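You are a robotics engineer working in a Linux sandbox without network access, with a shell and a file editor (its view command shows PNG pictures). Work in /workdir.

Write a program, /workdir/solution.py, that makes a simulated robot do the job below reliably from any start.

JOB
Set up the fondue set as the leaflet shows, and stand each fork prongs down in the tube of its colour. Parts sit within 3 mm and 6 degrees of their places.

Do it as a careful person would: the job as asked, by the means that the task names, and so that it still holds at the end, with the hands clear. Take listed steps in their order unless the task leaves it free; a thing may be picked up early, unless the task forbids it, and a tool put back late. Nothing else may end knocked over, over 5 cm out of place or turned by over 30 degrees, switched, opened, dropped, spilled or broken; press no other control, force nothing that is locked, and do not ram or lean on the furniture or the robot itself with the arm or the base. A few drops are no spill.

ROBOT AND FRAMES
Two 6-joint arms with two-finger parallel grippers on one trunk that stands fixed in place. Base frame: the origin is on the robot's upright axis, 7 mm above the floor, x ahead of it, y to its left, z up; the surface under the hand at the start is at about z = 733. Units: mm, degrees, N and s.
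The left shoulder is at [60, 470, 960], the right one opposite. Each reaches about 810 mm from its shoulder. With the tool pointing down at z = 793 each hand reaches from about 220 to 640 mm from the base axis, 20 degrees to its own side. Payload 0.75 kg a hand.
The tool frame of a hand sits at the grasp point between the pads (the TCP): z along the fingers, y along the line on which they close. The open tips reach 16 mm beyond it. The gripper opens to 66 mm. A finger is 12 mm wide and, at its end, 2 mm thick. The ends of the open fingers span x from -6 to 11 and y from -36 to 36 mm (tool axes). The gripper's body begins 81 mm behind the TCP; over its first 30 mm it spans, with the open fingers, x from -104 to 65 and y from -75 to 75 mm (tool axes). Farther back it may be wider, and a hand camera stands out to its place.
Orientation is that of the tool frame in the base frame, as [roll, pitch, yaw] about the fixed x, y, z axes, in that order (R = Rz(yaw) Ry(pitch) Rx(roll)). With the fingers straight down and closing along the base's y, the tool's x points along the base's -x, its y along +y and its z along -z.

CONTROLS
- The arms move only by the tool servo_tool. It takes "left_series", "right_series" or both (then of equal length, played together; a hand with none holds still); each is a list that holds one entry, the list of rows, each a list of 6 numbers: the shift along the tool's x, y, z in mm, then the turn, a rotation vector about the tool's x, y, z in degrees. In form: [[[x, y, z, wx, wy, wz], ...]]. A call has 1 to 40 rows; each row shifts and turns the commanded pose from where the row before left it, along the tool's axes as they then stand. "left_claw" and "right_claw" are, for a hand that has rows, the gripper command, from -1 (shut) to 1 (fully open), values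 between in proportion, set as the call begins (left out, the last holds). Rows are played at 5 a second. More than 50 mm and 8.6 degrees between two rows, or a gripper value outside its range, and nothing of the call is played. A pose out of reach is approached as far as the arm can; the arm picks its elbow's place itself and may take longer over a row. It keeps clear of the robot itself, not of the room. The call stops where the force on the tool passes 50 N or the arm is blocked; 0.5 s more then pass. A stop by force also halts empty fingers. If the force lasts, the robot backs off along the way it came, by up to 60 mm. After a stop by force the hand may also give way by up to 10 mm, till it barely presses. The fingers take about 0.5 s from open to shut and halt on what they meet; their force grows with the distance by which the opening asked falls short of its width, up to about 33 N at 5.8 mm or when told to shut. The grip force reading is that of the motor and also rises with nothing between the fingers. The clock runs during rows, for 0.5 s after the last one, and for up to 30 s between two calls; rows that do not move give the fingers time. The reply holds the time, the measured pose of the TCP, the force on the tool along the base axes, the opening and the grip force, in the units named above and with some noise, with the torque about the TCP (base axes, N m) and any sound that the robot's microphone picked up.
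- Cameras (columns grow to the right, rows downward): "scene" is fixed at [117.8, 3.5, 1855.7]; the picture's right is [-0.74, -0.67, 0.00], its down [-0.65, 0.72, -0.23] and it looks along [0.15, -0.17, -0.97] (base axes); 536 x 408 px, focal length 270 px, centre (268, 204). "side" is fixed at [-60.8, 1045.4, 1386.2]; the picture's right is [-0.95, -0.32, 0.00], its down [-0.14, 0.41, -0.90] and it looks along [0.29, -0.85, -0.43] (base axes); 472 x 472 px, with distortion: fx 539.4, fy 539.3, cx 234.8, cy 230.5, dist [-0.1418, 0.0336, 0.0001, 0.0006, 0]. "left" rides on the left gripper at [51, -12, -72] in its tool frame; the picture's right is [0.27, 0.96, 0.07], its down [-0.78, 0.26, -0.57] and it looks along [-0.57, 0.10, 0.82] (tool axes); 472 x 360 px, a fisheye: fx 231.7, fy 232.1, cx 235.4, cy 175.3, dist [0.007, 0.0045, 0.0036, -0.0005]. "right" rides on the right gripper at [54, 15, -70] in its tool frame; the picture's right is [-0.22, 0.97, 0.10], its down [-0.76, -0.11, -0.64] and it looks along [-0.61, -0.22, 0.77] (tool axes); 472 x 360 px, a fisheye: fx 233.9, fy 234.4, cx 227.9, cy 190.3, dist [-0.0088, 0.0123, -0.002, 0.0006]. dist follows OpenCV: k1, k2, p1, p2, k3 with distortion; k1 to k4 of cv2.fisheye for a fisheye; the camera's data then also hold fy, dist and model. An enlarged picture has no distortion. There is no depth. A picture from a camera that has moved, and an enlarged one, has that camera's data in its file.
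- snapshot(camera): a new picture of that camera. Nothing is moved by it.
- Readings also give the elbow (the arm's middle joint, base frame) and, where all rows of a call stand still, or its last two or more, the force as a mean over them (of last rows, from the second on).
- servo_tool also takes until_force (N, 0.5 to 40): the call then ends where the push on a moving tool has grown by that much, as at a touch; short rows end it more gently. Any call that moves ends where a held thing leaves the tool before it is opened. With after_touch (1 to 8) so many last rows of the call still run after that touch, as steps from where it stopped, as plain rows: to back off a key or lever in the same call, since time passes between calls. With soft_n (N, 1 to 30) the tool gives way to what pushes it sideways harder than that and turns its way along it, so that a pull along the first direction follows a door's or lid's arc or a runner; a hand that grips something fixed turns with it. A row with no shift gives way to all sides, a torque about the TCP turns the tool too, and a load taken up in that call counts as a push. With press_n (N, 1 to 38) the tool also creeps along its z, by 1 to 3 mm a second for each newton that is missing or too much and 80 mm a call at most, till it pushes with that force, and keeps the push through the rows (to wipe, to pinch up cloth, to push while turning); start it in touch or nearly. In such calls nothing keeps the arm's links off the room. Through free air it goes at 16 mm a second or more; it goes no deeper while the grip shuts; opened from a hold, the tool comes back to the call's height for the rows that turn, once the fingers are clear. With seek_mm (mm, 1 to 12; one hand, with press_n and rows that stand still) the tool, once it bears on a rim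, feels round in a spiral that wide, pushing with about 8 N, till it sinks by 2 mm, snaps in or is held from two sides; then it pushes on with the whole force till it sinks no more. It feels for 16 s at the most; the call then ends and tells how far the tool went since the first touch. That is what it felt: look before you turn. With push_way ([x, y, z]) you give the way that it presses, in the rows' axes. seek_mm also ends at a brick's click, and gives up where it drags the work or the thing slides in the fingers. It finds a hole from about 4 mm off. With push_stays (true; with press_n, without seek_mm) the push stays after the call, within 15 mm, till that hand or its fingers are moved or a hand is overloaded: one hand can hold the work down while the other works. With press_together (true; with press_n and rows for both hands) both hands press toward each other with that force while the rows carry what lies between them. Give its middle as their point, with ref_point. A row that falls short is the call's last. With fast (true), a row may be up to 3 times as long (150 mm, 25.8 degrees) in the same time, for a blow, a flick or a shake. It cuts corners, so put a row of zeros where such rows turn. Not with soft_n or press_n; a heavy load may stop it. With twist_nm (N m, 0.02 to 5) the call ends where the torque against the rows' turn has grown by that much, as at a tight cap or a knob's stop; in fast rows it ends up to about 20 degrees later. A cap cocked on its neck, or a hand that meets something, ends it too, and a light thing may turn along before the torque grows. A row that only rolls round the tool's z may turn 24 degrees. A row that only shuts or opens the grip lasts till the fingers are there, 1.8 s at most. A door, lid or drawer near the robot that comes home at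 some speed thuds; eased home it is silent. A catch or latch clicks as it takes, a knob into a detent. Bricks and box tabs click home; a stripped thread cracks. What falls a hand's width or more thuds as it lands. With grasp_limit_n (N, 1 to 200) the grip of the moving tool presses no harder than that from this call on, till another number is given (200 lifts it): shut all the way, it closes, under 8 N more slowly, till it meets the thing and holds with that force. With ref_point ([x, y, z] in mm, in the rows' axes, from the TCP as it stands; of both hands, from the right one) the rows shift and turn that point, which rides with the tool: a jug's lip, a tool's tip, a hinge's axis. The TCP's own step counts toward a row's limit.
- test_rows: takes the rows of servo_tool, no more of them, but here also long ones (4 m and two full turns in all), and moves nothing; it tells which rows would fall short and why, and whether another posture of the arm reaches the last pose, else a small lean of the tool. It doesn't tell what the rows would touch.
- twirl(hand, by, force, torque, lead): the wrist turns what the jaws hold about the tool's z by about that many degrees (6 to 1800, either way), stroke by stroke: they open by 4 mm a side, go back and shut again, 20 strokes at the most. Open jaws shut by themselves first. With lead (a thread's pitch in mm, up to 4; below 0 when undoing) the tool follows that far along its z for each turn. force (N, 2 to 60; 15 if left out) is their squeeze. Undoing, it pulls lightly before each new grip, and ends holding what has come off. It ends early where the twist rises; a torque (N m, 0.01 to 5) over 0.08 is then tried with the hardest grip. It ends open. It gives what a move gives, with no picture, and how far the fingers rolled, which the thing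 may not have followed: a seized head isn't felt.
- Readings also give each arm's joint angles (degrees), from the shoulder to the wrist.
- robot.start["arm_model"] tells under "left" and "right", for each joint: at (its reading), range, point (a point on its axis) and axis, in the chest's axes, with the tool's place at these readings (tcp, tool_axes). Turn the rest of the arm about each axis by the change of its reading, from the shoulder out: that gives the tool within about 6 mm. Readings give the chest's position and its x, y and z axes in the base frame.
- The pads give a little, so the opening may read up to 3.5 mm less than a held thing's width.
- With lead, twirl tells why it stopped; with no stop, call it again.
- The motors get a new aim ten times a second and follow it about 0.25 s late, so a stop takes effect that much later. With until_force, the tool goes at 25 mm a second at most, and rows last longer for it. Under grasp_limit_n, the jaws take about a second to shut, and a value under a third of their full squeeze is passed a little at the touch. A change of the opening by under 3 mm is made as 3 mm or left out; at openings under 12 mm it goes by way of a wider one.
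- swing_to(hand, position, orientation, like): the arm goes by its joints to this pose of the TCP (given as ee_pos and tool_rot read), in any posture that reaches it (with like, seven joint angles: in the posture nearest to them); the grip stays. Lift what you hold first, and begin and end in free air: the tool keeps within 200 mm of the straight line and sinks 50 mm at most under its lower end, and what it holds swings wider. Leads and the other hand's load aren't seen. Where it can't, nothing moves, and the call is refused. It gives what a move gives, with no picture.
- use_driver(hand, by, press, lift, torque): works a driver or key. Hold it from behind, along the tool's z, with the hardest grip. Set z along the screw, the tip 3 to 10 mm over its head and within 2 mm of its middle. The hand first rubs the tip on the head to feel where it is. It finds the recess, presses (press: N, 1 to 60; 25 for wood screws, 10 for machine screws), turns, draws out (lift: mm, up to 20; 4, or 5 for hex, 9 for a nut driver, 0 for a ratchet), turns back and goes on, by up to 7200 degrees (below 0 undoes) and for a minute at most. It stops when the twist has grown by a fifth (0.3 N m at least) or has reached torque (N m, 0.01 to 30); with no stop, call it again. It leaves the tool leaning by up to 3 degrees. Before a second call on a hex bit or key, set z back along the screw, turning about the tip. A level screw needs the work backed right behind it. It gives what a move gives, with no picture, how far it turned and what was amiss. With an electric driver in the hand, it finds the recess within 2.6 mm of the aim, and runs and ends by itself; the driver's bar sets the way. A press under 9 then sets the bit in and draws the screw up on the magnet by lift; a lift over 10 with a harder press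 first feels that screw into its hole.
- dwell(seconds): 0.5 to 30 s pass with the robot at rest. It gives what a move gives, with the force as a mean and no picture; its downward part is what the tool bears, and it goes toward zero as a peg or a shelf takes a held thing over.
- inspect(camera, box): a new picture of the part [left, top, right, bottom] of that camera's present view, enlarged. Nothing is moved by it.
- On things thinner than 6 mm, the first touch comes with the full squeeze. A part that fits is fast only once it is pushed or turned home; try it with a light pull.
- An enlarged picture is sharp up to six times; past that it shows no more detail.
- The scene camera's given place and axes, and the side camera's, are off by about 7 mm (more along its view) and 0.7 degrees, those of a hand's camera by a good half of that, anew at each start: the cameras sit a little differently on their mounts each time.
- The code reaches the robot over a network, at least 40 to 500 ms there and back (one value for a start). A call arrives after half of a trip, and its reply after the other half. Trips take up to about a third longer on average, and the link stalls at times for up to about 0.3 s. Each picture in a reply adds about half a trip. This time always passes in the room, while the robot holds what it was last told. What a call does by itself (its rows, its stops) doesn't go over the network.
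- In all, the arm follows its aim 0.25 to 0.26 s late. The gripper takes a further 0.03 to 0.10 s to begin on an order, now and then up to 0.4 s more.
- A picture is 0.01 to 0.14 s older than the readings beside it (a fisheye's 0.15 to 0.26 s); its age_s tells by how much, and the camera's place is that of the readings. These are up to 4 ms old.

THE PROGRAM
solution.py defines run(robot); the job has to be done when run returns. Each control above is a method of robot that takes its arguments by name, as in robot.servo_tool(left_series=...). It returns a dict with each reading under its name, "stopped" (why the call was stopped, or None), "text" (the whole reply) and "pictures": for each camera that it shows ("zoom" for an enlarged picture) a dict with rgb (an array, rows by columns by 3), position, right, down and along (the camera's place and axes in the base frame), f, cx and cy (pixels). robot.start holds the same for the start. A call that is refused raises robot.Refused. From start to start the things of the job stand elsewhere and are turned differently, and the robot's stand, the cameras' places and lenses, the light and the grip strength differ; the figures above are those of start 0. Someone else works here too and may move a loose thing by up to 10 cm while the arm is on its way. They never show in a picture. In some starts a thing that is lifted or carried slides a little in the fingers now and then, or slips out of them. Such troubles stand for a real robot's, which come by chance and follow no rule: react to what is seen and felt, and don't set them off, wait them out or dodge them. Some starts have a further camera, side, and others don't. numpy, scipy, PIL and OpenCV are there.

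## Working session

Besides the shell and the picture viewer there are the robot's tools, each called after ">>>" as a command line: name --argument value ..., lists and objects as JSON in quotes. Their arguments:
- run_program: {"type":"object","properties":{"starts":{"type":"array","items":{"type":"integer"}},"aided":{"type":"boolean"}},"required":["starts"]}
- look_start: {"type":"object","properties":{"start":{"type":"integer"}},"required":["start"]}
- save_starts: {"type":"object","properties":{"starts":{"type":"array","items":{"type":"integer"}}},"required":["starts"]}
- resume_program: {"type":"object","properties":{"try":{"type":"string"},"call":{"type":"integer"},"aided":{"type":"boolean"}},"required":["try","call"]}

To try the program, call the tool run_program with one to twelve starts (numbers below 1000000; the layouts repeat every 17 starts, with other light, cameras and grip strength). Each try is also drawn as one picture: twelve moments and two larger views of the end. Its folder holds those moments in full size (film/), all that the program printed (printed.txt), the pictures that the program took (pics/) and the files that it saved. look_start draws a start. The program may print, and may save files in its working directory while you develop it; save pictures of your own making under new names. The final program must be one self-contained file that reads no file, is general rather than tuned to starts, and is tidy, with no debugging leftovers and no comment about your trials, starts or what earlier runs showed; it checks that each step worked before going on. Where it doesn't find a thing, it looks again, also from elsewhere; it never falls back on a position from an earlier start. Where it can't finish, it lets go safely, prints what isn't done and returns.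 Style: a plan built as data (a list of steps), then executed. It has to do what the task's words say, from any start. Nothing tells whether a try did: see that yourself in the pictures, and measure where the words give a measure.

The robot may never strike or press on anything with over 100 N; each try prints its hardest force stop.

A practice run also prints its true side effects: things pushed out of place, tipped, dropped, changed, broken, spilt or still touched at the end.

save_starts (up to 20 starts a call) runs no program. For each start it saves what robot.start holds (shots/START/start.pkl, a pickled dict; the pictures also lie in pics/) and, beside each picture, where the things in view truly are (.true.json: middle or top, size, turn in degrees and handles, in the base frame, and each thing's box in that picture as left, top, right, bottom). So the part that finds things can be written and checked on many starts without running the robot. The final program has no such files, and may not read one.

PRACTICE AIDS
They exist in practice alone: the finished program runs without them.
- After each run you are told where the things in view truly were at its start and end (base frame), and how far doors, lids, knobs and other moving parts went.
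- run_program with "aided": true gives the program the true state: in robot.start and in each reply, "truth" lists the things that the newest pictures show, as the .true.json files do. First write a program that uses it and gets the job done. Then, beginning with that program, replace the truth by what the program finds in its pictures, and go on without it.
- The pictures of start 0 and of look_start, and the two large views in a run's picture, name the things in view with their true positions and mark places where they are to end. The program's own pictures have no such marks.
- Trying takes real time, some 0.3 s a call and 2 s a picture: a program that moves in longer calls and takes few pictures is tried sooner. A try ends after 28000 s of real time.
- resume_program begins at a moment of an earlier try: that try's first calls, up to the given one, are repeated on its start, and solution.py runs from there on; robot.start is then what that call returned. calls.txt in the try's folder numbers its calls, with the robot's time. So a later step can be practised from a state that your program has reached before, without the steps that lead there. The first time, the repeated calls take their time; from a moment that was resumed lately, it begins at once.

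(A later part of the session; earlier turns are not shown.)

View /workdir/m.png

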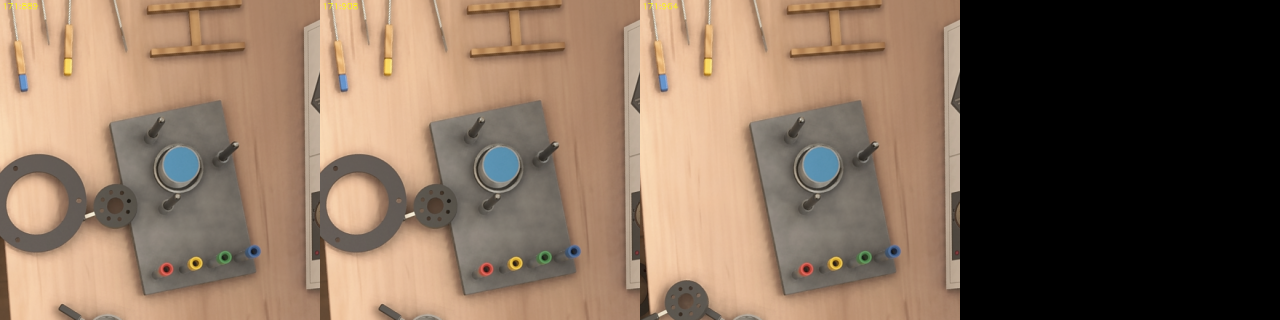

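```bash
cd /workdir && wc -l src/*.py && ls | head -150 | tr '\n' ' '
```

```text
   123 src/a_geo.py
   184 src/b_shape.py
   180 src/c_parts.py
   255 src/d_view.py
   109 src/e_belief.py
    97 src/f_top.py
   389 src/g_arm.py
   297 src/h_world.py
   374 src/i_plan.py
   548 src/j_work.py
    73 src/k_main.py
  2629 total
__pycache__ a.txt b.txt build.sh calib1.py calib2.py calib3.py calib4.py calib5.py calib6.py calib7.py cap0.txt cap1.txt chk.py cov.sh cy.sh cy2.sh dev.py dev_tail.py devtools.py exp1.py exp2.py exp_head.py fin.sh fing.py fing2.py fric.py grip0.py leaf.py lg.sh lgl.sh lint.py lr.sh m.png m0.txt m1.png m1.txt montage.py of.sh offers.py ortho0.py picks.py pics rawpic.py runs shapes_dev.py shots show.sh solution.py solution_v062.py solution_v065.py solution_v070.py src src_bak11 src_bak12 src_bak13 src_bak14 src_bak15 src_bak16 src_bak17 src_bak18 src_bak4 src_bak5 src_bak7 src_bak8 src_bak9 start0 sub.py sv.py sv0.txt sv0_new.txt sv1.txt sv1_new.txt t2.py t_115.py t_126.py t_133.py t_147.py t_153.py t_172.py t_172b.py t_a.py t_as.py t_bl.py t_bz.py t_cap.py t_ce.py t_cn.py t_col.py t_cv.py t_df.py t_div.py t_dp.py t_dr.py t_dr2.py t_dr3.py t_dr4.py t_edges.py t_el.py t_fd.py t_fe.py t_fk.py t_fr.py t_g.py t_head.py t_ho.py t_hov.py t_j.py t_j2.py t_lay.py t_lift.py t_lo.py t_m2.py t_m3.py t_m4.py t_m5.py t_map.py t_mem.py t_mount.py t_mv.py t_nw.py t_plan.py t_pot.py t_q.py t_q2.py t_rd.py t_ring.py t_rp.py t_rq.py t_rr.py t_rs.py t_sag.py t_sag2.py t_sat.py t_sc.py t_see.py t_sl.py t_ss.py t_st.py t_stop.py t_sv.py t_sv2.py t_top.py t_tq.py t_tw.py t_v.py t_vis.py t_why.py tab.py truth.py 
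```

```bash
cd /workdir && cat src/k_main.py && cat src/j_work.py
```

```text
# ---------------------------------------------------------------------------
# The plan, and carrying it out
# ---------------------------------------------------------------------------

TRIES = 6


def make_plan(world, tubes):
    """The steps of the leaflet. Sockets and tubes are filled from the far side to the near one."""
    def farness(place):
        return -norm((world.slab.pose @ place)[:2, 3] - world.arms[0].shoulder[:2, 3])

    seat = SEAT @ FLOOR
    cup = Step("set the burner cup in its seat", [world.cup], seat @ turn(2, -15), 6, 1)
    tin = Step("put the fuel tin in the cup", [world.tin], seat @ shift(z=4), 18, 2, (cup,), allowed=(6, 6))
    cover = Step("put the cover on the burner", [world.cover], seat @ flat(0, 0, 22, 15), 10, 3, (cup, tin))
    legs = [Step("stand a leg in its socket", world.legs, socket @ FLOOR, 23, 4, allowed=(7, 12))
            for socket in sorted(SOCKETS, key=farness)]
    ring = Step("set the iron ring on the legs", [world.ring], seat @ shift(z=80), 9, 5, tuple(legs),
                (cup, cover), allowed=(3, 4))
    pot = Step("set the caquelon on the ring", [world.pot], seat @ shift(z=85), 7, 6, (ring,))
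    forks = [Step(f"stand the {fork.name} in its tube", [fork], tubes[fork.colour] @ FLOOR, 70, 7,
                  play=3.0, allowed=(25, 20))
             for fork in sorted(world.forks, key=lambda fork: farness(tubes[fork.colour]))]
    return [cup, tin, cover, *legs, ring, pot, *forks]


def attempt(worker, action, *arguments):
    """The result of an action, or None after a trouble, from which the worker then recovers."""
    troubles = (Trouble, worker.robot.Refused, np.linalg.LinAlgError)
    try:
        return action(*arguments)
    except troubles as trouble:
        print(f"Trouble: {trouble}.")
    for remedy in (worker.recover, worker.recover, worker.recover, worker.retreat):
        with contextlib.suppress(*troubles):
            remedy()
            break
    return None


def judge(plan):
    """A step is done if its part shows in its place. If not, it is checked and done anew while tries are left."""
    for step in reversed(plan):
        part = step.part = step.part if step.part and step.part.seated else None
        built = [later for later in plan if later.part and later.needs(step)]
        step.riders = tuple(later for later in built if part and part.kind.has_handle and step in later.guides)
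        step.above = tuple(later for later in built if later not in step.riders)
        step.done = bool(part) and (step.tries == TRIES or step.passes() and not part.faded)


def next_step(plan):
    ready = [step for step in plan
             if not step.done and step.tries < TRIES and all(other.done for other in step.guides + step.after)]
    return min(ready, key=lambda step: (step.stage, step.tries // 2), default=None)


def run(robot):
    worker = Worker(robot)
    tubes = next(filter(None, (attempt(worker, worker.prepare) for _ in range(TRIES))), None)
    if not tubes:
        print("Not done: everything, since the slab wasn't found.")
        return
    plan = make_plan(worker.world, tubes)
    while step := next_step(plan):
        step.tries += 1
        attempt(worker, worker.install, step, plan)
        attempt(worker, worker.look_over)
        judge(plan)
    undone = [step.text for step in plan if not step.part or step.part.faded or step.error() > 1]
    print("Not done: " + "; ".join(undone) + "." if undone else "The fondue set is set up.")


# ---------------------------------------------------------------------------
# Skills: calibrating, finding, picking, placing and recovering
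# ---------------------------------------------------------------------------

# Where a part is offered in turn until it goes in: along and across the hand, in units of the step's play.
OFFERS = ((0, 0), (0, 0), (1, 0), (-1, 0), (0, 1), (0, -1), (2, 0), (-2, 0), (0, 2), (0, -2), (3, 0), (-3, 0))
# The parts of the table at which a hand's camera looks for a thing that doesn't show from above.
LOOKOUTS = ((420, -200), (420, 150), (400, -480), (400, 400), (620, -300), (620, 100))


@dataclass(eq=False)
class Step:
    """One part and its place on the slab."""
    text: str
    parts: list             # any loose one of these serves
    place: np.ndarray
    depth: float            # how far the part sinks into, or over, what takes it
    stage: int = 0          # the steps of one stage may come in any order
    guides: tuple = ()      # the steps whose parts take this one
    after: tuple = ()       # other steps that have to be done first
    play: float = 1.0       # by how many millimetres an offer is moved after one that failed
    allowed: tuple = (3.0, 6.0)     # how far off, and how far turned, it may seem; more if its place holds it captive
    part: Thing = None      # the part that is in the place
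    riders: tuple = ()      # the steps whose parts rest on it and turn with it by its handle
    above: tuple = ()       # the steps whose parts have to come off before it can be done anew
    tries: int = 0
    done: bool = False

    def error(self):
        """How far the part is from its place, as a share of what is allowed."""
        off, kind = inverse(self.place) @ self.part.local, self.part.kind
        yaw = wrap(yaw_of(off), kind.period) if kind.period and not kind.slender else 0.0
        aside = max(norm(apply(off - HERE, share * kind.shape.middle * [1, 1, 0])[:2]) for share in (0, 1))
        distance = math.hypot(aside, max(off[2, 3], 0.3 * -off[2, 3]))
        return max(distance / self.allowed[0], math.hypot(tilt_of(off), yaw) / self.allowed[1])

    def passes(self):
        """Whether the part is well within its limits. Less is asked with each try, and once others are above it."""
        return self.error() < (1 if self.above else 0.6 + 0.05 * self.tries)

    def needs(self, other):
        return any(step is other or step.needs(other) for step in self.guides + self.after)


class Worker:
    def __init__(self, robot):
        self.robot, self.world = robot, World(robot)
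        self.planner = Planner(self.world)
        self.shunned = []       # the grasps that were tried since a step last went well
        self.slides_left = 4

    # Getting about

    @staticmethod
    def parking(arm):
        return flat(230, 680 * arm.sign, 1080, 50 * arm.sign) @ turn(1, 180)

    def go(self, arm, tool):
        if not arm.friction.plausible:
            arm.regain()
        path, arm.ceiling = self.planner.route(arm, tool), -np.inf
        arm.follow(path)

    def travel(self, arm, tool):
        """Takes a hand to a pose; the other one gets out of the way unless it holds something."""
        other = self.world.other_arm(arm)
        if not other.held:
            self.park(other)
        self.go(arm, tool)
        arm.ceiling = tool[2, 3]

    def park(self, *arms):
        """Parks these hands, the highest first."""
        for arm in sorted(arms, key=lambda arm: -arm.hand.pose[2, 3]):
            if not arm.parked:
                self.go(arm, self.parking(arm))
                arm.parked = True

    def swing_away(self, arm):
        """Parks a hand that is high above the table, from any posture."""
        arm.swing(self.parking(arm))
        arm.parked = True

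    def go_to_see(self, arm, points, distances, seen_from=(), apart=None, along=np.zeros(3)):
        views = self.planner.viewpoints(arm, points, distances, seen_from, apart, along)
        if len(views):
            self.travel(arm, views[0])
        return len(views) > 0

    # Finding things

    def prepare(self):
        """Finds the things and calibrates the arms; returns the tube of each colour."""
        world = self.world
        for arm in world.arms:
            self.swing_away(arm)
        world.survey()
        self.locate([world.slab])
        for arm in world.arms:
            self.calibrate(arm)
        shot = self.look_over()
        self.locate([world.slab])
        self.planner.mark_ground()
        return world.tube_colours(shot)

    def calibrate(self, arm):
        """Learns how the camera sits from the fingers, and the errors of the joints from views of the slab."""
        world, seen_from, fingers, misses, mounted = self.world, [], [], 0, False
        while len(seen_from) < 3 + misses:
            points = apply(world.slab.pose, SLAB.points)
            if not self.go_to_see(arm, points[::20], (170, 230, 300), seen_from, world.slab):
                break
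            if not mounted:
                fingers += self.look_at_fingers(arm)
                mounted = self.find_mount(arm, fingers)
            seen_from.append(arm.joints)
            shot = world.shots(arm, points, 1)[0]
            fit = world.measure(shot, world.slab, news=False)
            if mounted and fit.score > SEEN + max(0.06 - 0.03 * misses, 0):
                world.absorb(shot, world.slab, fit)
            elif (misses := misses + 1) > 3 or not world.still_there(world.slab):
                raise Trouble(f"the {arm.side} camera doesn't show the {'slab' if mounted else 'fingers'}")

    def look_at_fingers(self, arm):
        """Shots of the fingers at three openings, each with its sighting."""
        views = []
        for opening in (30, 42, 54):
            arm.grip(opening, 5)
            ends = [(x, y * (opening / 2 + 10), z) for x, z in ((-8, 0), (10, FINGER_TIP + 12)) for y in (-1, 1)]
            shot = self.world.shots(arm, apply(arm.hand.pose, ends), 1)[0]
            views.append((shot, Sighting(shot.image, seen_fingers(arm.opening))))
        arm.grip(WIDEST)
        return views

    def find_mount(self, arm, views):
        """Seeks the fingers at many distances from their camera; tells whether one pose fits clearly best."""
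        world, (shots, sightings), rivals = self.world, zip(*views), []
        expected, doubt = inverse(arm.camera.local), world.belief.doubt(arm.hand, arm.camera)
        layer = loose((4, 4, 1, 0.4, 0.4, 0.4), arm.camera.local)
        for depth, first in zip(np.linspace(-21, 21, 29), itertools.cycle(sightings)):
            start = first.fit(shift(z=depth) @ expected, layer, 2).at
            fits = [sighting.settle(start, expected, doubt, 3.5) for sighting in sightings]
            typical = np.argmin([sum(gap(fit.at, other.at)[0] for other in fits) for fit in fits])
            rivals.append((sum(fit.score for fit in fits), shots[typical], fits[typical]))
        best, shot, fit = max(rivals, key=lambda rival: rival[0])
        second = max((score for score, _, other in rivals if gap(other.at, fit.at)[0] > 4), default=0)
        if best < max((SEEN + 0.1) * len(views), second + 0.25):
            return False
        world.absorb(shot, arm.hand, fit)
        return True

    def locate(self, parts):
        """One of these that is loose and whose place is known. If there is none, the hands' cameras search,
        first where one was lost."""
        world, parts = self.world, [part for part in parts if not part.seated]
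        for x, y in (*(part.missed[0][:2] for part in parts if part.missed), *LOOKOUTS):
            if any(part.located for part in parts):
                break
            arm = max(world.arms, key=lambda arm: arm.sign * y)
            area = apply(world.table.pose, [(x + dx, y + dy, 0) for dx in (-60, 60) for dy in (-60, 60)])
            if self.go_to_see(arm, area, (260, 330)):
                world.search(world.top_shot_by(arm), parts)
        found = [part for part in parts if part.located]
        if not found:
            raise Trouble(f"the {parts[0].name} is nowhere to be seen")
        return min(found, key=lambda part: len(part.missed) // 2)

    @staticmethod
    def near(thing, point, reach=110):
        points = apply(thing.pose, thing.kind.points)
        return points[np.linalg.norm(points - point, axis=1) < reach]

    # Picking

    def look_at_loose(self, arm, thing, tool):
        """Measures a thing that is about to be gripped; if it doesn't show, it may lie higher, lower or askew."""
        world = self.world
        holders = [(world.block, world.nudge(world.block))] if thing.parent is world.block else []
        askew = loose((3, 3, 8, 6, 6, 0), upright_at(thing.pose, thing.shape.middle))
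        for jolt in (world.nudge(thing), world.nudge(thing) + askew):
            if world.look(arm, self.near(thing, tool[:3, 3]), holders + [(thing, jolt)])[thing].good:
                return
        thing.missed.append(thing.middle)
        raise Trouble(f"the {thing.name} isn't where it was")

    def seize(self, thing, move):
        """Brings the fingers round a thing and shuts them."""
        arm, grasp = move.arm, move.grasp

        def tool():
            return thing.pose @ move.spin @ grasp.at

        arm.claw = grasp.opening
        self.travel(arm, shift(z=HOVER) @ tool())
        self.look_at_loose(arm, thing, tool())
        arm.hover(tool(), TIPS, 13, 1.5)
        self.look_at_loose(arm, thing, tool())
        arm.hover(tool(), TIPS, 4, 1.2)
        if arm.sink(tool(), TIPS) > 3.2:
            self.planner.snags.append(apply(tool(), TIPS))
            raise Trouble(f"the fingers don't get down to the {thing.name}")
        arm.grip(0)
        if arm.empty or not -4.5 < arm.opening - grasp.width < 3:
            arm.grip(grasp.opening)
            thing.missed.append(thing.middle)
            raise Trouble(f"the fingers didn't close on the {thing.name}")

    def draw_in_slab(self):
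        """Slides the slab nearer if it has been pushed out of the arms' reach."""
        world, slab = self.world, self.locate([self.world.slab])
        while self.slides_left and (move := self.planner.slab_move()):
            self.slides_left -= 1
            self.seize(slab, move)
            arm, start = move.arm, move.arm.hand.pose
            with contextlib.suppress(Trouble):
                arm.straight(move.spot @ inverse(slab.pose) @ start, 3)
                arm.relax()
            arm.grip(move.grasp.opening)
            slab.put(world.table, shift(*arm.offset(start, TIPS)[:2]) @ slab.local, loose((5, 5, 0.2, 0.1, 0.1, 6)))
            self.recover()
            self.look_over()
            self.locate([slab])

    def pick(self, thing, move):
        """Lifts a thing. A thin one that tips over in the fingers is laid back before it falls."""
        arm = move.arm
        self.seize(thing, move)
        self.take(arm, thing, move)
        start, lying, (*corners, top) = arm.hand.pose, thing.pose, self.planner.hoist(arm)
        arm.straight(top, 0.3 * arm.pace, corners)
        self.look_in_hand(arm)
        if thing.kind.thin and tilt_of(inverse(lying) @ thing.pose) > 13:
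            arm.straight(shift(z=5) @ start, 6, corners[::-1])
            arm.sink(start, TIPS)
            self.leave(arm, lying)
            raise Trouble(f"the {thing.name} tips over in the fingers")

    def drag(self, thing, move):
        """Raises one side of a thing that lies flat, and drags it to where that side is propped up."""
< truncated lines 315-338 >
...a slide in the fingers. A fork's swing can be told only if its prongs are in view."""
        thing = arm.held
        turns = (7 if thing.kind.thin else 3, 5, 1.5)
        if thing.kind.slender:
            turns = (1, 5 if arm.faces(thing.local[None, :3, 3])[0] else 0.7, 1)
        return loose((3, 0.4, 3, *turns), inverse(thing.local) @ shift(z=10))

    def look_in_hand(self, arm):
        thing, slide = arm.held, self.slide(arm)
        sinking = loose((0, 0, 12, 0, 0, 0), upright_at(thing.pose, thing.shape.middle))
        for reach, jolt in ((110, slide), (155, 6 * slide), (155, 3 * slide + sinking)):
            if self.world.look(arm, self.near(thing, arm.hand.pose[:3, 3], reach), [(thing, jolt)])[thing].good:
                return
        raise Trouble(f"the {thing.name} doesn't sit in the hand as it should")

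    # Placing

    def set_down(self, arm, places, costs=0.0):
        """Sets the held thing down at the best of these places on the table."""
        thing, place = arm.held, self.planner.place_for(arm, places, 35, costs)
        self.travel(arm, shift(z=35) @ place @ inverse(thing.local))
        fit = self.world.look(arm, self.near(thing, arm.hand.pose[:3, 3], 190), [(thing, self.slide(arm))])[thing]
        tool = self.planner.place_for(arm, place[None], 35) @ inverse(thing.local)
        if fit.good:
            arm.hover(tool, TIPS, 8, 3)
        if arm.sink(tool, TIPS, -1) > 15 and fit.good:
            raise Trouble(f"the {thing.name} doesn't get down to the table")
        self.leave(arm, place)

    def leave(self, arm, place):
        """Lets go of a thing that has been set down, and measures how it has settled."""
        thing = arm.held
        self.let_go(arm, place, self.world.table)
        self.world.look(arm, self.near(thing, arm.hand.pose[:3, 3], 190), [(thing, self.world.nudge(thing))])

    def target_of(self, step):
        """The step's place, shifted toward the parts that take it."""
        shifts = [(guide.part.local - guide.place)[:2, 3] for guide in step.guides]
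        return self.world.slab.pose @ shift(*np.mean([(0, 0), *shifts], 0)) @ step.place

    def look_at_place(self, arm, step, height):
        """Measures the held part, and then its foot against what takes it, with every camera that is near."""
        world, thing, slide = self.world, arm.held, self.slide(arm)
        takers, found = [world.slab] + [guide.part for guide in step.guides], set()
        if thing.kind.slender:
            self.look_in_hand(arm)
        reach, around, slide = (50, 30, 0.3 * slide) if thing.kind.slender else (190, 80, slide)
        lookers = [looker for looker in (world.other_arm(arm), arm) if not looker.parked]
        for looker in lookers:
            points = np.vstack([self.near(thing, thing.pose[:3, 3] + max(step.depth - height, 0) * UP, reach),
                                self.near(world.slab, apply(self.target_of(step), step.depth * UP), around)])
            things = [(taker, None if taker in found else world.nudge(taker, 2, 1)) for taker in takers]
            fits = world.look(looker, points, things + [(thing, slide)])
            found |= {seen for seen, fit in fits.items() if fit.good}
        if found.isdisjoint(takers) and not fits[world.slab].hidden:
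            raise Trouble("the slab isn't where it was")
        if thing not in found:
            self.look_in_hand(arm)

    def post_spotter(self, arm, place):
        """Brings the other hand to where its camera will see the foot of the held part at this place."""
        world, spotter, outline = self.world, self.world.other_arm(arm), arm.held.kind.points
        points = apply(place, outline[outline[:, 2] < 65])
        with contextlib.suppress(NoWay):
            if self.go_to_see(spotter, points[some(len(points), 40)], (200, 260, 320), apart=arm.held,
                              along=arm.hand.pose[:3, 1]):
                world.look(spotter, self.near(world.slab, place[:3, 3], 200), [(world.slab, None)], 1)

    @staticmethod
    def entered(thing, target, depth):
        """Whether a part is down in what takes it, and neither caught on its rim nor beside it."""
        rises = apply(thing.pose - target, thing.kind.sole)[:, 2]
        return rises.max() < np.clip(0.7 * depth, 4.5, 10) and norm(apply(thing.pose - target, depth * UP)[:2]) < 7

    def insert(self, arm, step):
        """Brings the held part down into its place and lets go."""
        thing, rise, target = arm.held, step.depth + 25, self.target_of(step)
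        spin = inverse(target) @ self.planner.place_for(arm, target @ thing.kind.turns, rise)

        def aim(along=0, across=0):
            tool = self.target_of(step) @ spin @ inverse(thing.local)
            aside = step.play * (across * tool[:3, 1] + along * np.cross(tool[:3, 1], UP))
            return shift(*aside[:2]) @ tool, thing.local[:3, 3]

        self.travel(arm, shift(z=rise) @ aim()[0])
        self.post_spotter(arm, shift(z=step.depth + 5) @ target @ spin)
        self.look_at_place(arm, step, rise)
        for offer in OFFERS:
            self.planner.place_for(arm, (self.target_of(step) @ spin)[None], rise)
            arm.hover(*aim(), step.depth + 7, 1.5)
            self.look_at_place(arm, step, step.depth + 7)
            arm.hover(*aim(*offer), step.depth + 2.5, 0.7)
            height = arm.sink(*aim(*offer), 0.15 * step.depth if thing.kind.level else 0.8)
            if height < 15:
                self.look_at_place(arm, step, height)
                if self.entered(thing, self.target_of(step) @ spin, step.depth):
                    break
        else:
            raise Trouble(f"the {thing.name} doesn't go into its place")
        if thing.kind.level:
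            self.centre(arm, step, aim)
        self.let_go(arm, self.target_of(step) @ spin, self.world.slab)

    def centre(self, arm, step, aim):
        """Eases the held part, which is down in its place, to the middle of it. A heavy one is slid there."""
        kind = arm.held.kind
        for lift, tolerance in zip((2, 3.5, 4.5), min(step.allowed[0] / 3, 3) * np.array([1.0, 1.3, 1.6])):
            if kind.mass > 0.15:
                arm.load(0.4 * kind.mass)
                arm.ease(*aim(), 0.7 * tolerance)
            else:
                arm.hover(*aim(), lift, 0.7 * tolerance, 5, free=False)
            arm.sink(*aim(), 0.4)
            self.look_at_place(arm, step, 0)
            if norm(arm.offset(*aim())[:2]) < tolerance:
                break

    def let_go(self, arm, target, onto):
        """Opens the fingers and lifts the hand clear."""
        thing = arm.held
        arm.load(0.0)
        turned = turn(2, yaw_of(thing.pose @ inverse(target))) @ target
        place = pose([*thing.pose[:2, 3], target[2, 3]], turned[:3, :3])
        arm.held, doubt = None, 0.3 + 0.12 * tilt_of(place) * thing.kind.thin
        thing.put(onto, inverse(onto.pose) @ place, loose((0, 0, doubt, doubt, doubt, 0), upright_at(place, (0, 0, 0))))
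        thing.loosen(self.world.nudge(thing, 1, 1.5))
        arm.grip(min(arm.opening + RELEASE, WIDEST))
        top = apply(place, thing.kind.points)[:, 2].max()
        arm.straight(shift(z=max(HOVER, top + 20 - apply(arm.hand.pose, TIPS)[2])) @ arm.hand.pose, 10)

    def look_at_seated(self, arm, thing, step):
        """Measures a part that was put in its place, from other sides if a camera misses it.
        A thin part under it may have rocked, and is measured too."""
        world, seen_from = self.world, []
        if thing.kind.slender:
            thing.loosen(loose((1, 1, 0.5, 3, 3, 10), shift(z=25)))
        settling = loose((3, 3, 3, 3, 3, 3 if thing.kind.period else 0))
        under = [(guide.part, world.nudge(guide.part, 2, 1)) for guide in step.guides if guide.part.kind.thin]
        while True:
            points = self.near(thing, thing.middle)
            fits = [world.look(looker, points, [(world.slab, None), *under, (thing, settling)])[thing]
                    for looker in (world.other_arm(arm), arm) if not looker.parked]
            disputed = any(fit.score < SEEN / 2 and not fit.hidden for fit in fits) and not seen_from
            if any(fit.good for fit in fits) and not disputed:
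                self.bed(thing, step.place)
                thing.faded = False
                return
            seen_from.append(arm.joints)
            if len(seen_from) > 2 or not self.go_to_see(arm, points[::5], (110, 160), seen_from, thing):
                thing.lose()
                raise Trouble(f"the {thing.name} didn't stay in its place")

    def bed(self, thing, place):
        """A part that seems to be about as low as its place, or lower, rests on what takes it."""
        if thing.local[2, 3] - place[2, 3] < 1.2:
            at = shift(z=place[2, 3] - thing.local[2, 3]) @ thing.local
            self.world.belief.absorb(thing, self.world.slab, at, np.diag([0, 0, 10, 0, 0, 0]))

    def recheck(self, step):
        """Whether a part that seemed to be out of its place passes when it is seen from near by."""
        thing = step.part
        arm = min(self.world.arms, key=lambda arm: gap(arm.shoulder, thing.pose)[0])
        thing.loosen(self.world.nudge(thing, 1, 1.5))
        if self.go_to_see(arm, self.near(thing, thing.middle)[::5], (110, 160), apart=thing):
            self.look_at_seated(arm, thing, step)
        return step.passes()

    def straighten(self, step):
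        """Turns a part in its place, together with the parts that rest on it."""
        world, move = self.world, self.planner.slide_for(step.part, self.target_of(step))
        if not move:
            raise Trouble(f"there is no way to grip the {step.part.name}")
        arm = move.arm
        self.seize(step.part, move)
        arm.hover(self.target_of(step) @ move.grasp.at, TIPS, 0, 0.6, 4, free=False)
        arm.relax()
        arm.grip(move.grasp.opening)
        change, parts = step.place @ inverse(step.part.local), [each.part for each in (step, *step.riders)]
        for part in parts:
            part.put(world.slab, change @ part.local, world.nudge(part, 1, 2))
        self.back_off(arm)
        shown = [(world.slab, None)] + [(part, world.nudge(part, 2, 4)) for part in parts if part.kind.has_handle]
        world.look(arm, self.near(step.part, step.part.middle), shown)

    def carry(self, thing, step, aside=False):
        """Brings a part to its place, or else to a spot on the table; tells whether it is in its place."""
        self.park(*self.world.arms)
        move = self.planner.move_for(thing, self.target_of(step), step.depth + 25, self.shunned, aside)
        self.shunned.append(move.grasp)
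        if move.spot is None:
            self.pick(thing, move)
            self.insert(move.arm, step)
            self.look_at_seated(move.arm, thing, step)
        elif move.track:
            self.drag(thing, move)
        else:
            self.pick(thing, move)
            self.set_down(move.arm, move.spot @ thing.kind.turns)
        self.shunned.pop()
        return move.spot is None

    def clear_way(self, step, plan):
        """Sets aside, from the top down, the parts that are built over a step's place or have fallen on it."""
        column = np.vstack([apply(shift(z=z) @ self.target_of(step), step.parts[0].kind.points) for z in (0, 30, 60)])
        for other, thing in ((other, thing) for other in reversed(plan) for thing in other.parts):
            fallen = (thing.located and not thing.seated and thing not in step.parts
                      and room([(thing.shape, thing.pose)], column) < 8)
            if fallen or thing is other.part and other in step.above:
                self.carry(thing, other, aside=True)
                self.look_over()

    def install(self, step, plan):
        """Carries out one step, by way of the table if no single grasp serves."""
        self.draw_in_slab()
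        if step.part and self.recheck(step):
            return
        self.clear_way(step, plan)
        if step.riders:
            self.straighten(step)
            return
        thing = step.part or self.locate(step.parts)
        if not any(self.carry(thing, step) for _ in range(4)):
            raise Trouble(f"the {thing.name} doesn't come within reach of its place")
        thing.seated, step.part, self.shunned = True, thing, []
        for other in step.parts:    # it may have been in their way
            del other.missed[1:]

    # Recovering

    def look_over(self):
        self.park(*self.world.arms)
        return self.world.survey()

    @staticmethod
    def back_off(arm):
        """Lifts a hand to the height from which it came down, and notes if it has lost its load."""
        if arm.held and arm.empty:
            arm.load(0.0)
            arm.held.lose()
            arm.held = None
        if not arm.held and not arm.claw:
            arm.grip(arm.opening + RELEASE)
        rise, arm.ceiling = arm.ceiling - arm.hand.pose[2, 3], -np.inf
        if rise > 5:
            arm.straight(shift(z=rise) @ arm.hand.pose, 10)

    def put_back(self, arm):
        """Sets the held thing down where it was taken, or on free table near there."""
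        thing, (support, source) = arm.held, arm.source
        places, costs = self.planner.free_places(thing)
        costs += np.linalg.norm(carried(places, thing.shape.middle[None])[:, 0] - apply(source, thing.shape.middle),
                                axis=1) / 150
        if support is self.world.table:
            places, costs = np.concatenate([places, [source]]), np.append(costs, 0)
        turns = thing.kind.turns
        self.set_down(arm, (places[:, None] @ turns).reshape(-1, 4, 4), np.repeat(costs, len(turns)))

    def recover(self):
        """After a trouble: both hands empty and parked."""
        arms = sorted((arm for arm in self.world.arms if not arm.parked), key=lambda arm: bool(arm.held))
        for arm in arms:
            self.back_off(arm)
        for arm in arms:
            if arm.held:
                self.put_back(arm)
            self.park(arm)

    def retreat(self):
        """The last resort: a hand lowers what it holds until it bears on something, lets go, rises and swings away."""
        for arm in self.world.arms:
            start, table = arm.hand.pose, self.world.table.pose[2, 3]
            if arm.held:
                thing = arm.held
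                with contextlib.suppress(Trouble):
                    arm.sink(shift(z=table - apply(thing.pose, thing.kind.points)[:, 2].min()) @ start, TIPS)
                arm.load(0.0)
                arm.held = None
                thing.put(self.world.table, inverse(self.world.table.pose) @ thing.pose, loose((5, 5, 5, 5, 5, 5)))
                arm.grip(arm.opening + RELEASE)
            if not arm.parked:
                with contextlib.suppress(Trouble):
                    for rise in np.arange(40, table + 320 - start[2, 3], 40):
                        arm.straight(shift(z=rise) @ start)
                self.swing_away(arm)
```

```bash
cd /workdir && cat src/h_world.py; sed -n 240,268p src/j_work.py
```

```text
# ---------------------------------------------------------------------------
# The world: all things, and looking at them
# ---------------------------------------------------------------------------

ALOFT = 60.0    # about how high over the table a part lies that has fallen on the set


@dataclass
class Shot:
    """A picture, the frame of its camera, and the arm that carries the camera."""
    image: Image
    camera: Frame
    arm: Arm = None

    @property
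    def back(self):
        """The base frame in the picture's axes."""
        return inverse(self.camera.pose @ self.image.turned)


def upright_at(place, point):
    """Level axes at a point of a thing that has this pose, in the thing's own frame."""
    return inverse(place) @ shift(*apply(place, point))


class World:
    def __init__(self, robot):
        self.robot, self.belief = robot, Belief()
        self.table = Frame(self.belief, None, shift(z=733), loose((0, 0, 8, 0.03, 0.03, 0)))
        self.overview = robot.start["pictures"]["scene"]
        self.overhead = Frame(self.belief, None, camera_pose(self.overview), loose((7, 7, 12, 0.7, 0.7, 0.7)))
        self.arms = [Arm(robot, self.belief, side) for side in ("right", "left")]
        self.things = [Thing(self.belief, kind) for kind in (SLAB, LEAFLET, POT, RING, REST, BLOCK, COVER, CUP, TIN)]
        (self.slab, self.leaflet, self.pot, self.ring, self.rest, self.block,
         self.cover, self.cup, self.tin) = self.things
        self.forks = [Thing(self.belief, FORK, colour) for colour in COLOURS]
        self.legs = [Thing(self.belief, LEG) for _ in SOCKETS]
        self.things += self.forks + self.legs

    def others(self, thing=None):
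        return [other for other in self.things if other.located and other is not thing]

    def other_arm(self, arm):
        return next(other for other in self.arms if other is not arm)

    def screens(self, shot, thing):
        """All that may hide a thing in a picture."""
        back = shot.back
        screens = [(other.shape, back @ other.pose, 0.8) for other in self.others(thing)]
        for arm in self.arms:
            if arm is shot.arm:
                screens.append((whole_fingers(round(arm.opening)), back @ arm.hand.pose, 0.5))
            elif not arm.parked:
                screens += [(shape, back @ place, 2.0) for shape, place in arm.body()]
        return screens

    def absorb(self, shot, thing, fit):
        self.belief.absorb(thing, shot.camera, shot.image.turned @ fit.at, fit.information, fit.pull)

    @staticmethod
    def by_colour(shot, thing, fit, screens):
        """A fork's fit is void if the place of its cap lacks the colour, and needs fewer edges if that stands out."""
        cap = CAP[Sighting(shot.image, thing.shape, screens).in_view(fit.at, CAP)] if thing.colour else ()
        if len(cap) <= len(CAP) / 2:
            return fit
        on_cap, on_handle = (likeness(shot.image.colours(apply(fit.at, points)), 0, thing.colour)
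                             for points in (cap, cap - 30 * UP))
        stands_out = np.mean(on_cap > np.median([0, *on_handle]) + 0.2) > 0.75
        return replace(fit, score=fit.score if on_cap.max() > 0.2 else 0.0, needed=0.7 * SEEN if stands_out else SEEN)

    def measure(self, shot, thing, jolt=None, news=True, margin=0.04):
        """Fits a thing to a picture; a jolt is how it may have been shifted, which has to fit better by a margin.
        A good fit is taken in if it shows such a shift, or if the view is a new one."""
        screens, expected = self.screens(shot, thing), shot.back @ thing.pose
        covariance = self.belief.doubt(thing, shot.camera)

        def best_fit(doubt):
            best = max((Sighting(shot.image, shape, screens).fit(expected, doubt)
                        for shape in (thing.shape, *thing.kind.variants)), key=lambda fit: fit.score)
            return self.by_colour(shot, thing, best, screens)

        fit = best_fit(covariance)
        if jolt is not None:
            shifted = best_fit(covariance + jolt)
            margin += 25 / max(shifted.length, 1) if thing is self.slab or thing.seated else 0
            lowest = apply(inverse(shot.back @ self.table.pose) @ shifted.at, thing.kind.points)[:, 2].min()
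            if (shifted.good and shifted.score > fit.score + margin and lowest > -5
                    and shifted.length > max(0.6 * fit.length, 25)):
                thing.loosen(jolt)
                fit, news, covariance = shifted, True, covariance + jolt
        if fit.good and (moves := thing.kind.lookalikes):
            # A round body fits however it is turned, and a rod however it has slid: its handle, holes or ends decide.
            sighting, play = Sighting(shot.image, thing.shape, screens), loose(np.abs(moves).max(0) / 1.5)
            other = max((sighting.settle(fit.at @ step(move), expected, covariance + play, 2.5) for move in moves),
                        key=lambda fit: fit.score)
            if (other.score - fit.score) * fit.length > 15 and other.length > fit.length - 15:
                thing.loosen(play)
                fit, news = other, True
        if fit.good and news:
            self.absorb(shot, thing, fit)
        return fit

    def settle(self):
        """Lets the arms come to rest, since a picture is older than the readings beside it."""
        if not all(arm.settled for arm in self.arms):
            reply = self.robot.dwell(seconds=0.5)
            for arm in self.arms:
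                arm.note(reply)
                arm.settled = True

    def shots(self, arm, points, most=2, widest=220):
        """Enlarged pictures from a hand's camera that cover the points."""
        self.settle()
        size, pixels = np.array(arm.lens["rgb"].shape[1::-1]), arm.fisheye(points)
        pixels = pixels[((pixels > 0) & (pixels < size)).all(1) & (np.linalg.norm(pixels - size / 2, axis=1) < 215)]
        groups = [pixels] if len(pixels) else []
        while 0 < len(groups) < most and np.ptp(groups[0], axis=0).max() > widest:
            along = groups[0][:, np.ptp(groups[0], axis=0).argmax()]
            first = along < (along.min() + along.max()) / 2
            groups = sorted([groups[0][first], groups[0][~first], *groups[1:]], key=lambda g: -np.ptp(g, axis=0).max())
        found = []
        for group in groups:
            half = np.clip(np.ptp(group, axis=0).max() / 2 + 12, 50, widest / 2 + 20)
            middle = np.clip((group.min(0) + group.max(0)) / 2, half, size - half)
            found.append(self.enlarge(arm, [*(middle - half), *(middle + half)]))
        return found

    def zoom(self, arm, box):
        picture = self.robot.inspect(camera=arm.side, box=[float(side) for side in box])["pictures"]["zoom"]
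        arm.note_tool(camera_pose(picture) @ inverse(arm.camera.nominal))
        return picture

    def enlarge(self, arm, box):
        return Shot(Image(self.zoom(arm, box)), arm.camera, arm)

    def look(self, arm, points, things, most=2):
        """Measures things (each with its jolt) round the points; returns the most telling fit of each."""
        shots = self.shots(arm, points, most)
        return {thing: max([self.measure(shot, thing, jolt) for shot in shots] or [Fit(HERE)],
                           key=lambda fit: (fit.good, fit.length)) for thing, jolt in things}

    def top_shot(self):
        """The table from the overhead camera."""
        height = self.table.pose[2, 3]
        whole = self.robot.snapshot(camera="scene")["pictures"]["scene"]
        tiles = [self.robot.inspect(camera="scene", box=box)["pictures"]["zoom"] for box in tile_boxes(whole, height)]
        return Shot(join_tiles(whole, tiles, self.overhead.pose, height), self.overhead)

    def top_shot_by(self, arm):
        """The table as far as a hand's camera sees it."""
        self.settle()
        size = np.array(arm.lens["rgb"].shape[1::-1])
        corners = [size * (x, y) for x in (0.08, 0.44) for y in (0.03, 0.49)]
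        tiles = [self.zoom(arm, [*corner, *(corner + 0.48 * size)]) for corner in corners]
        return Shot(join_tiles(tiles[0], tiles[1:], arm.camera.pose, self.table.pose[2, 3]), arm.camera, arm)

    def still_there(self, thing):
        fit = self.measure(self.top_shot(), thing, news=False)
        return fit.good or fit.hidden

    def survey(self):
        """Checks from above that the things are where they are believed to be, and searches for the others."""
        shot = self.top_shot()
        for thing in self.others():
            fit = self.measure(shot, thing, news=False)
            if thing.parent is self.table or thing.parent is self.slab and fit.length > 600:
                fit = self.measure(shot, thing, self.nudge(thing), False, 0.2 if thing.seated else 0.06)
            before, thing.shortfall = thing.shortfall, max(SEEN - fit.score, 0) * fit.length
            thing.faded |= thing.shortfall > before + 25 and not thing.kind.slender
            gone = thing.parent is self.table and not (fit.good or fit.hidden)
            if gone or thing.misses_at(thing.pose) > 1:
                thing.parent, thing.seated = None, False
        self.search(shot, self.things)
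        return shot

    def search(self, shot, things):
        lost = [thing for thing in things if thing.parent is None]
        search = TopSearch(shot.image) if lost else None
        for thing in lost:
            if thing.kind is LEG and self.block.located and not thing.missed:
                thing.put(self.block, BLOCK_HOLES[self.legs.index(thing)], loose((0.4, 0.4, 0.3, 1, 1, 0)))
            else:
                self.find(shot, search, thing)

    def nudge(self, thing, distance=5.0, angle=5.0):
        """The covariance of a push along the table."""
        lying = tilt_of(thing.pose) > 45
        return loose((distance, distance, 0, 0, 0, angle if thing.kind.period or lying else 0),
                     upright_at(thing.pose, thing.shape.middle * lying))

    def grey(self, shot):
        """The tone of the slab's top."""
        spots = [[x, y, 15] for x in range(30, 90, 10) for y in range(-80, 81, 10)]
        tones = shot.image.colours(apply(shot.back @ self.slab.pose, spots)) if self.slab.located else []
        return np.median(tones, 0) if len(tones) else np.zeros(3)

    def weights(self, shot, search, thing):
        """How likely it is, from what else lies there and from the colour, that the anchor is over each cell."""
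        cells = search.cells.reshape(-1, 3)
        weights = np.ones(len(cells))
        if thing is self.rest:
            weights *= np.linalg.norm(cells - self.ring.local[:3, 3], axis=1) < 30 if self.ring.located else 0
        else:
            eye = inverse(shot.back)[:3, 3]
            for other in self.others(thing):
                back = inverse(other.pose)
                covered = other.shape.hides(apply(back @ self.table.pose, cells), apply(back, eye), 0.0)
                weights[covered] *= 0.6 if other in (self.slab, self.rest) else 0.2
        if thing is self.leaflet and self.slab.located:
            weights *= cells[:, 0] > self.slab.local[0, 3] - 50
        if thing.colour:
            pixels = shot.image.pixels(apply(shot.back @ self.table.pose, search.cells + [0, 0, 12]))
            tones = cv2.remap(shot.image.smooth(1.5), pixels.astype(np.float32), None, cv2.INTER_LINEAR)
            weights *= likeness(tones, self.grey(shot), thing.colour).ravel()
        return weights.reshape(search.cells.shape[:2])

    def rests(self, shot, search, thing):
        """The ways in which a thing may lie, each with its weights.
        A part may have dropped onto the set, and a leg onto or into its block."""
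        found = list(zip(thing.kind.rests, itertools.repeat(self.weights(shot, search, thing))))
        if thing.missed and thing.kind.mass and thing.kind.level and self.slab.located:
            found.append((shift(z=ALOFT), np.linalg.norm(search.cells - (self.slab.local @ SEAT)[:3, 3], axis=-1) < 90))
        if thing.kind is LEG and self.block.located:
            over = (np.abs(apply(inverse(self.block.local), search.cells)) < BLOCK_CORNER).all(-1)
            found += [(BLOCK_HOLES[1], over), (shift(z=BLOCK_CORNER[2]) @ LEG.rests[1], over)]
        return found

    def find(self, shot, search, thing):
        """Searches the table for a thing and gives it its place."""
        kind, shape, table = thing.kind, thing.shape, shot.back @ self.table.pose
        if thing is self.block:
            shape = Shape(*shape.solids, *[Round(hole, 20, 80, 6) for leg, hole in zip(self.legs, BLOCK_HOLES)
                                           if leg.parent is thing or not (leg.parent or leg.missed)])
        sighting = Sighting(shot.image, shape, self.screens(shot, thing))
        pitch, fits = max(2.0, 170 / (kind.shape.radius + norm(kind.anchor - kind.shape.middle))), []
        for rest, weights in self.rests(shot, search, thing):
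            period = kind.period if tilt_of(rest) < 45 else 360
            yaws = yaw_of(thing.local) + np.arange(-period / 2, period / 2 or 1, pitch)
            if kind is LEAFLET:
                yaws = np.arange(-135, -45, pitch)
            places = search.candidates(table, shape, kind.anchor, rest, yaws, weights, 4)
            if kind is LEG and period:
                places += [place @ END_FOR_END for place in places]
            for place in places:
                sigma = (25 if kind is LEAFLET else 2.5, 2.5, 8, 0.5, 0.5, pitch if period else 0)
                about = HERE if kind is LEAFLET else upright_at(place, kind.anchor)
                fit = sighting.fit(table @ place, loose(sigma, about))
                lifted, (height, *tilts) = self.footing(thing, place)
                if thing.missed and height > 5:
                    doubt = loose((6, 6, height, *tilts, 8 if period else 0), upright_at(lifted, kind.anchor))
                    leaning = sighting.fit(table @ lifted, doubt)
                    fit = max(fit, replace(leaning, score=0.9 * leaning.score), key=lambda each: each.score)
                fits.append((self.by_colour(shot, thing, fit, sighting.screens), place, period))
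        for fit, place, _ in fits:
            doubts = thing.misses_at(self.table.pose @ place) + (apply(place, shape.middle)[0] < NEAR_EDGE)
            doubts += 3 * (kind is LEG and self.false_leg(shot, thing, fit.at))
            fit.score *= 0.8 ** doubts * (fit.length > 1.5 * kind.shape.radius - 15)
        fit, place, period = max(fits, key=lambda each: each[0].score / each[0].needed, default=(Fit(HERE), HERE, 0))
        if fit.good:
            lifted, sigma = self.footing(thing, place)
            thing.put(self.table, lifted, loose((40, 40, *sigma, 20 if period else 0), upright_at(place, kind.anchor)))
            self.absorb(shot, thing, fit)

    def false_leg(self, shot, leg, at):
        """The edges of many things look like a leg. But that lies within no other thing,
        its pin is bright, and where it lies flat it is darker than the slab."""
        place, grey = inverse(shot.back) @ at, self.grey(shot).mean() or np.inf
        inside = any((other.shape.distance(apply(inverse(other.pose) @ place, [LEG.anchor, PIN[-1]]))
                      < (-2 if other in (self.slab, self.block) else 5, -2)).any() for other in self.others(leg))
        shank, pin = (shot.image.colours(apply(at, points)).mean(1) for points in (SHANK, PIN))
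        if inside or not len(shank) or apply(inverse(self.table.pose) @ place, LEG.anchor)[2] < -4:
            return True
        return np.median(shank) > pin.max(initial=0) - 0.2 or tilt_of(place) > 45 and np.mean(shank > grey - 0.1) > 0.25

    def footing(self, thing, place):
        """The pose of a thing on what lies under it, and the doubt about its height and its tilt."""
        if thing is self.leaflet:
            return place, (3, 2, 2)
        if thing is self.ring and (not self.rest.located or gap(self.rest.local, place)[0] < 25):
            return shift(z=12) @ place, (0.3, 0.2, 0.2)
        points = apply(self.table.pose @ place, thing.kind.points)
        if place[2, 3] >= ALOFT:
            return place, (25, 10, 10)
        if thing.kind.mass and room([(other.shape, other.pose) for other in self.others(thing)], points) < -4:
            return shift(z=10) @ place, (8, 8, 8)
        return place, (0.2, 0.15, 0.15)

    def tube_colours(self, shot):
        """The tube that belongs to each colour."""
        rim = [polar(8.2, angle, 72)[:3, 3] for angle in range(0, 360, 20)]
        tones = [shot.image.colours(apply(shot.back @ self.slab.pose @ tube, rim)) for tube in TUBES]
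        shades = np.array([chroma(np.median(t, 0) - self.grey(shot)) if len(t) else np.zeros(2) for t in tones])
        order = max(itertools.permutations(range(len(TUBES))),
                    key=lambda order: (shades[list(order)] * list(COLOURS.values())).sum())
        return {colour: TUBES[k] for colour, k in zip(COLOURS, order)}
    def drag(self, thing, move):
        """Raises one side of a thing that lies flat, and drags it to where that side is propped up."""
        arm = move.arm
        self.seize(thing, move)
        self.take(arm, thing, move)
        arm.load(thing.kind.mass / 2)
        *corners, end = np.array([thing.pose, *move.track]) @ self.planner.raised(thing.kind, move.grasp)
        arm.straight(end, 7, corners)
        with contextlib.suppress(Trouble):
            arm.sink(move.spot @ move.grasp.at, TIPS, 2)
        self.leave(arm, move.spot)

    def take(self, arm, thing, move):
        """From now on the thing rides in the hand. The pads have centred it, and may have turned a thin wall."""
        local, spin = inverse(arm.hand.pose) @ thing.pose @ move.spin, adjoint(inverse(move.spin))
        doubt = spin @ self.world.belief.doubt(thing, arm.hand) @ spin.T
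        doubt += loose((0.4, 0.6, 0.4, 1, 0.5, 1 if move.grasp.width > 6 else 3.5), move.grasp.at @ shift(z=10))
        local[1, 3] -= (local @ move.grasp.at)[1, 3]
        arm.held, arm.source = thing, (thing.parent, thing.pose)
        thing.put(arm.hand, local, doubt)
        thing.seated, thing.missed = False, []
        arm.load(thing.kind.mass)

    @staticmethod
    def slide(arm):
        """The covariance of a slide in the fingers. A fork's swing can be told only if its prongs are in view."""
        thing = arm.held
        turns = (7 if thing.kind.thin else 3, 5, 1.5)
        if thing.kind.slender:
```

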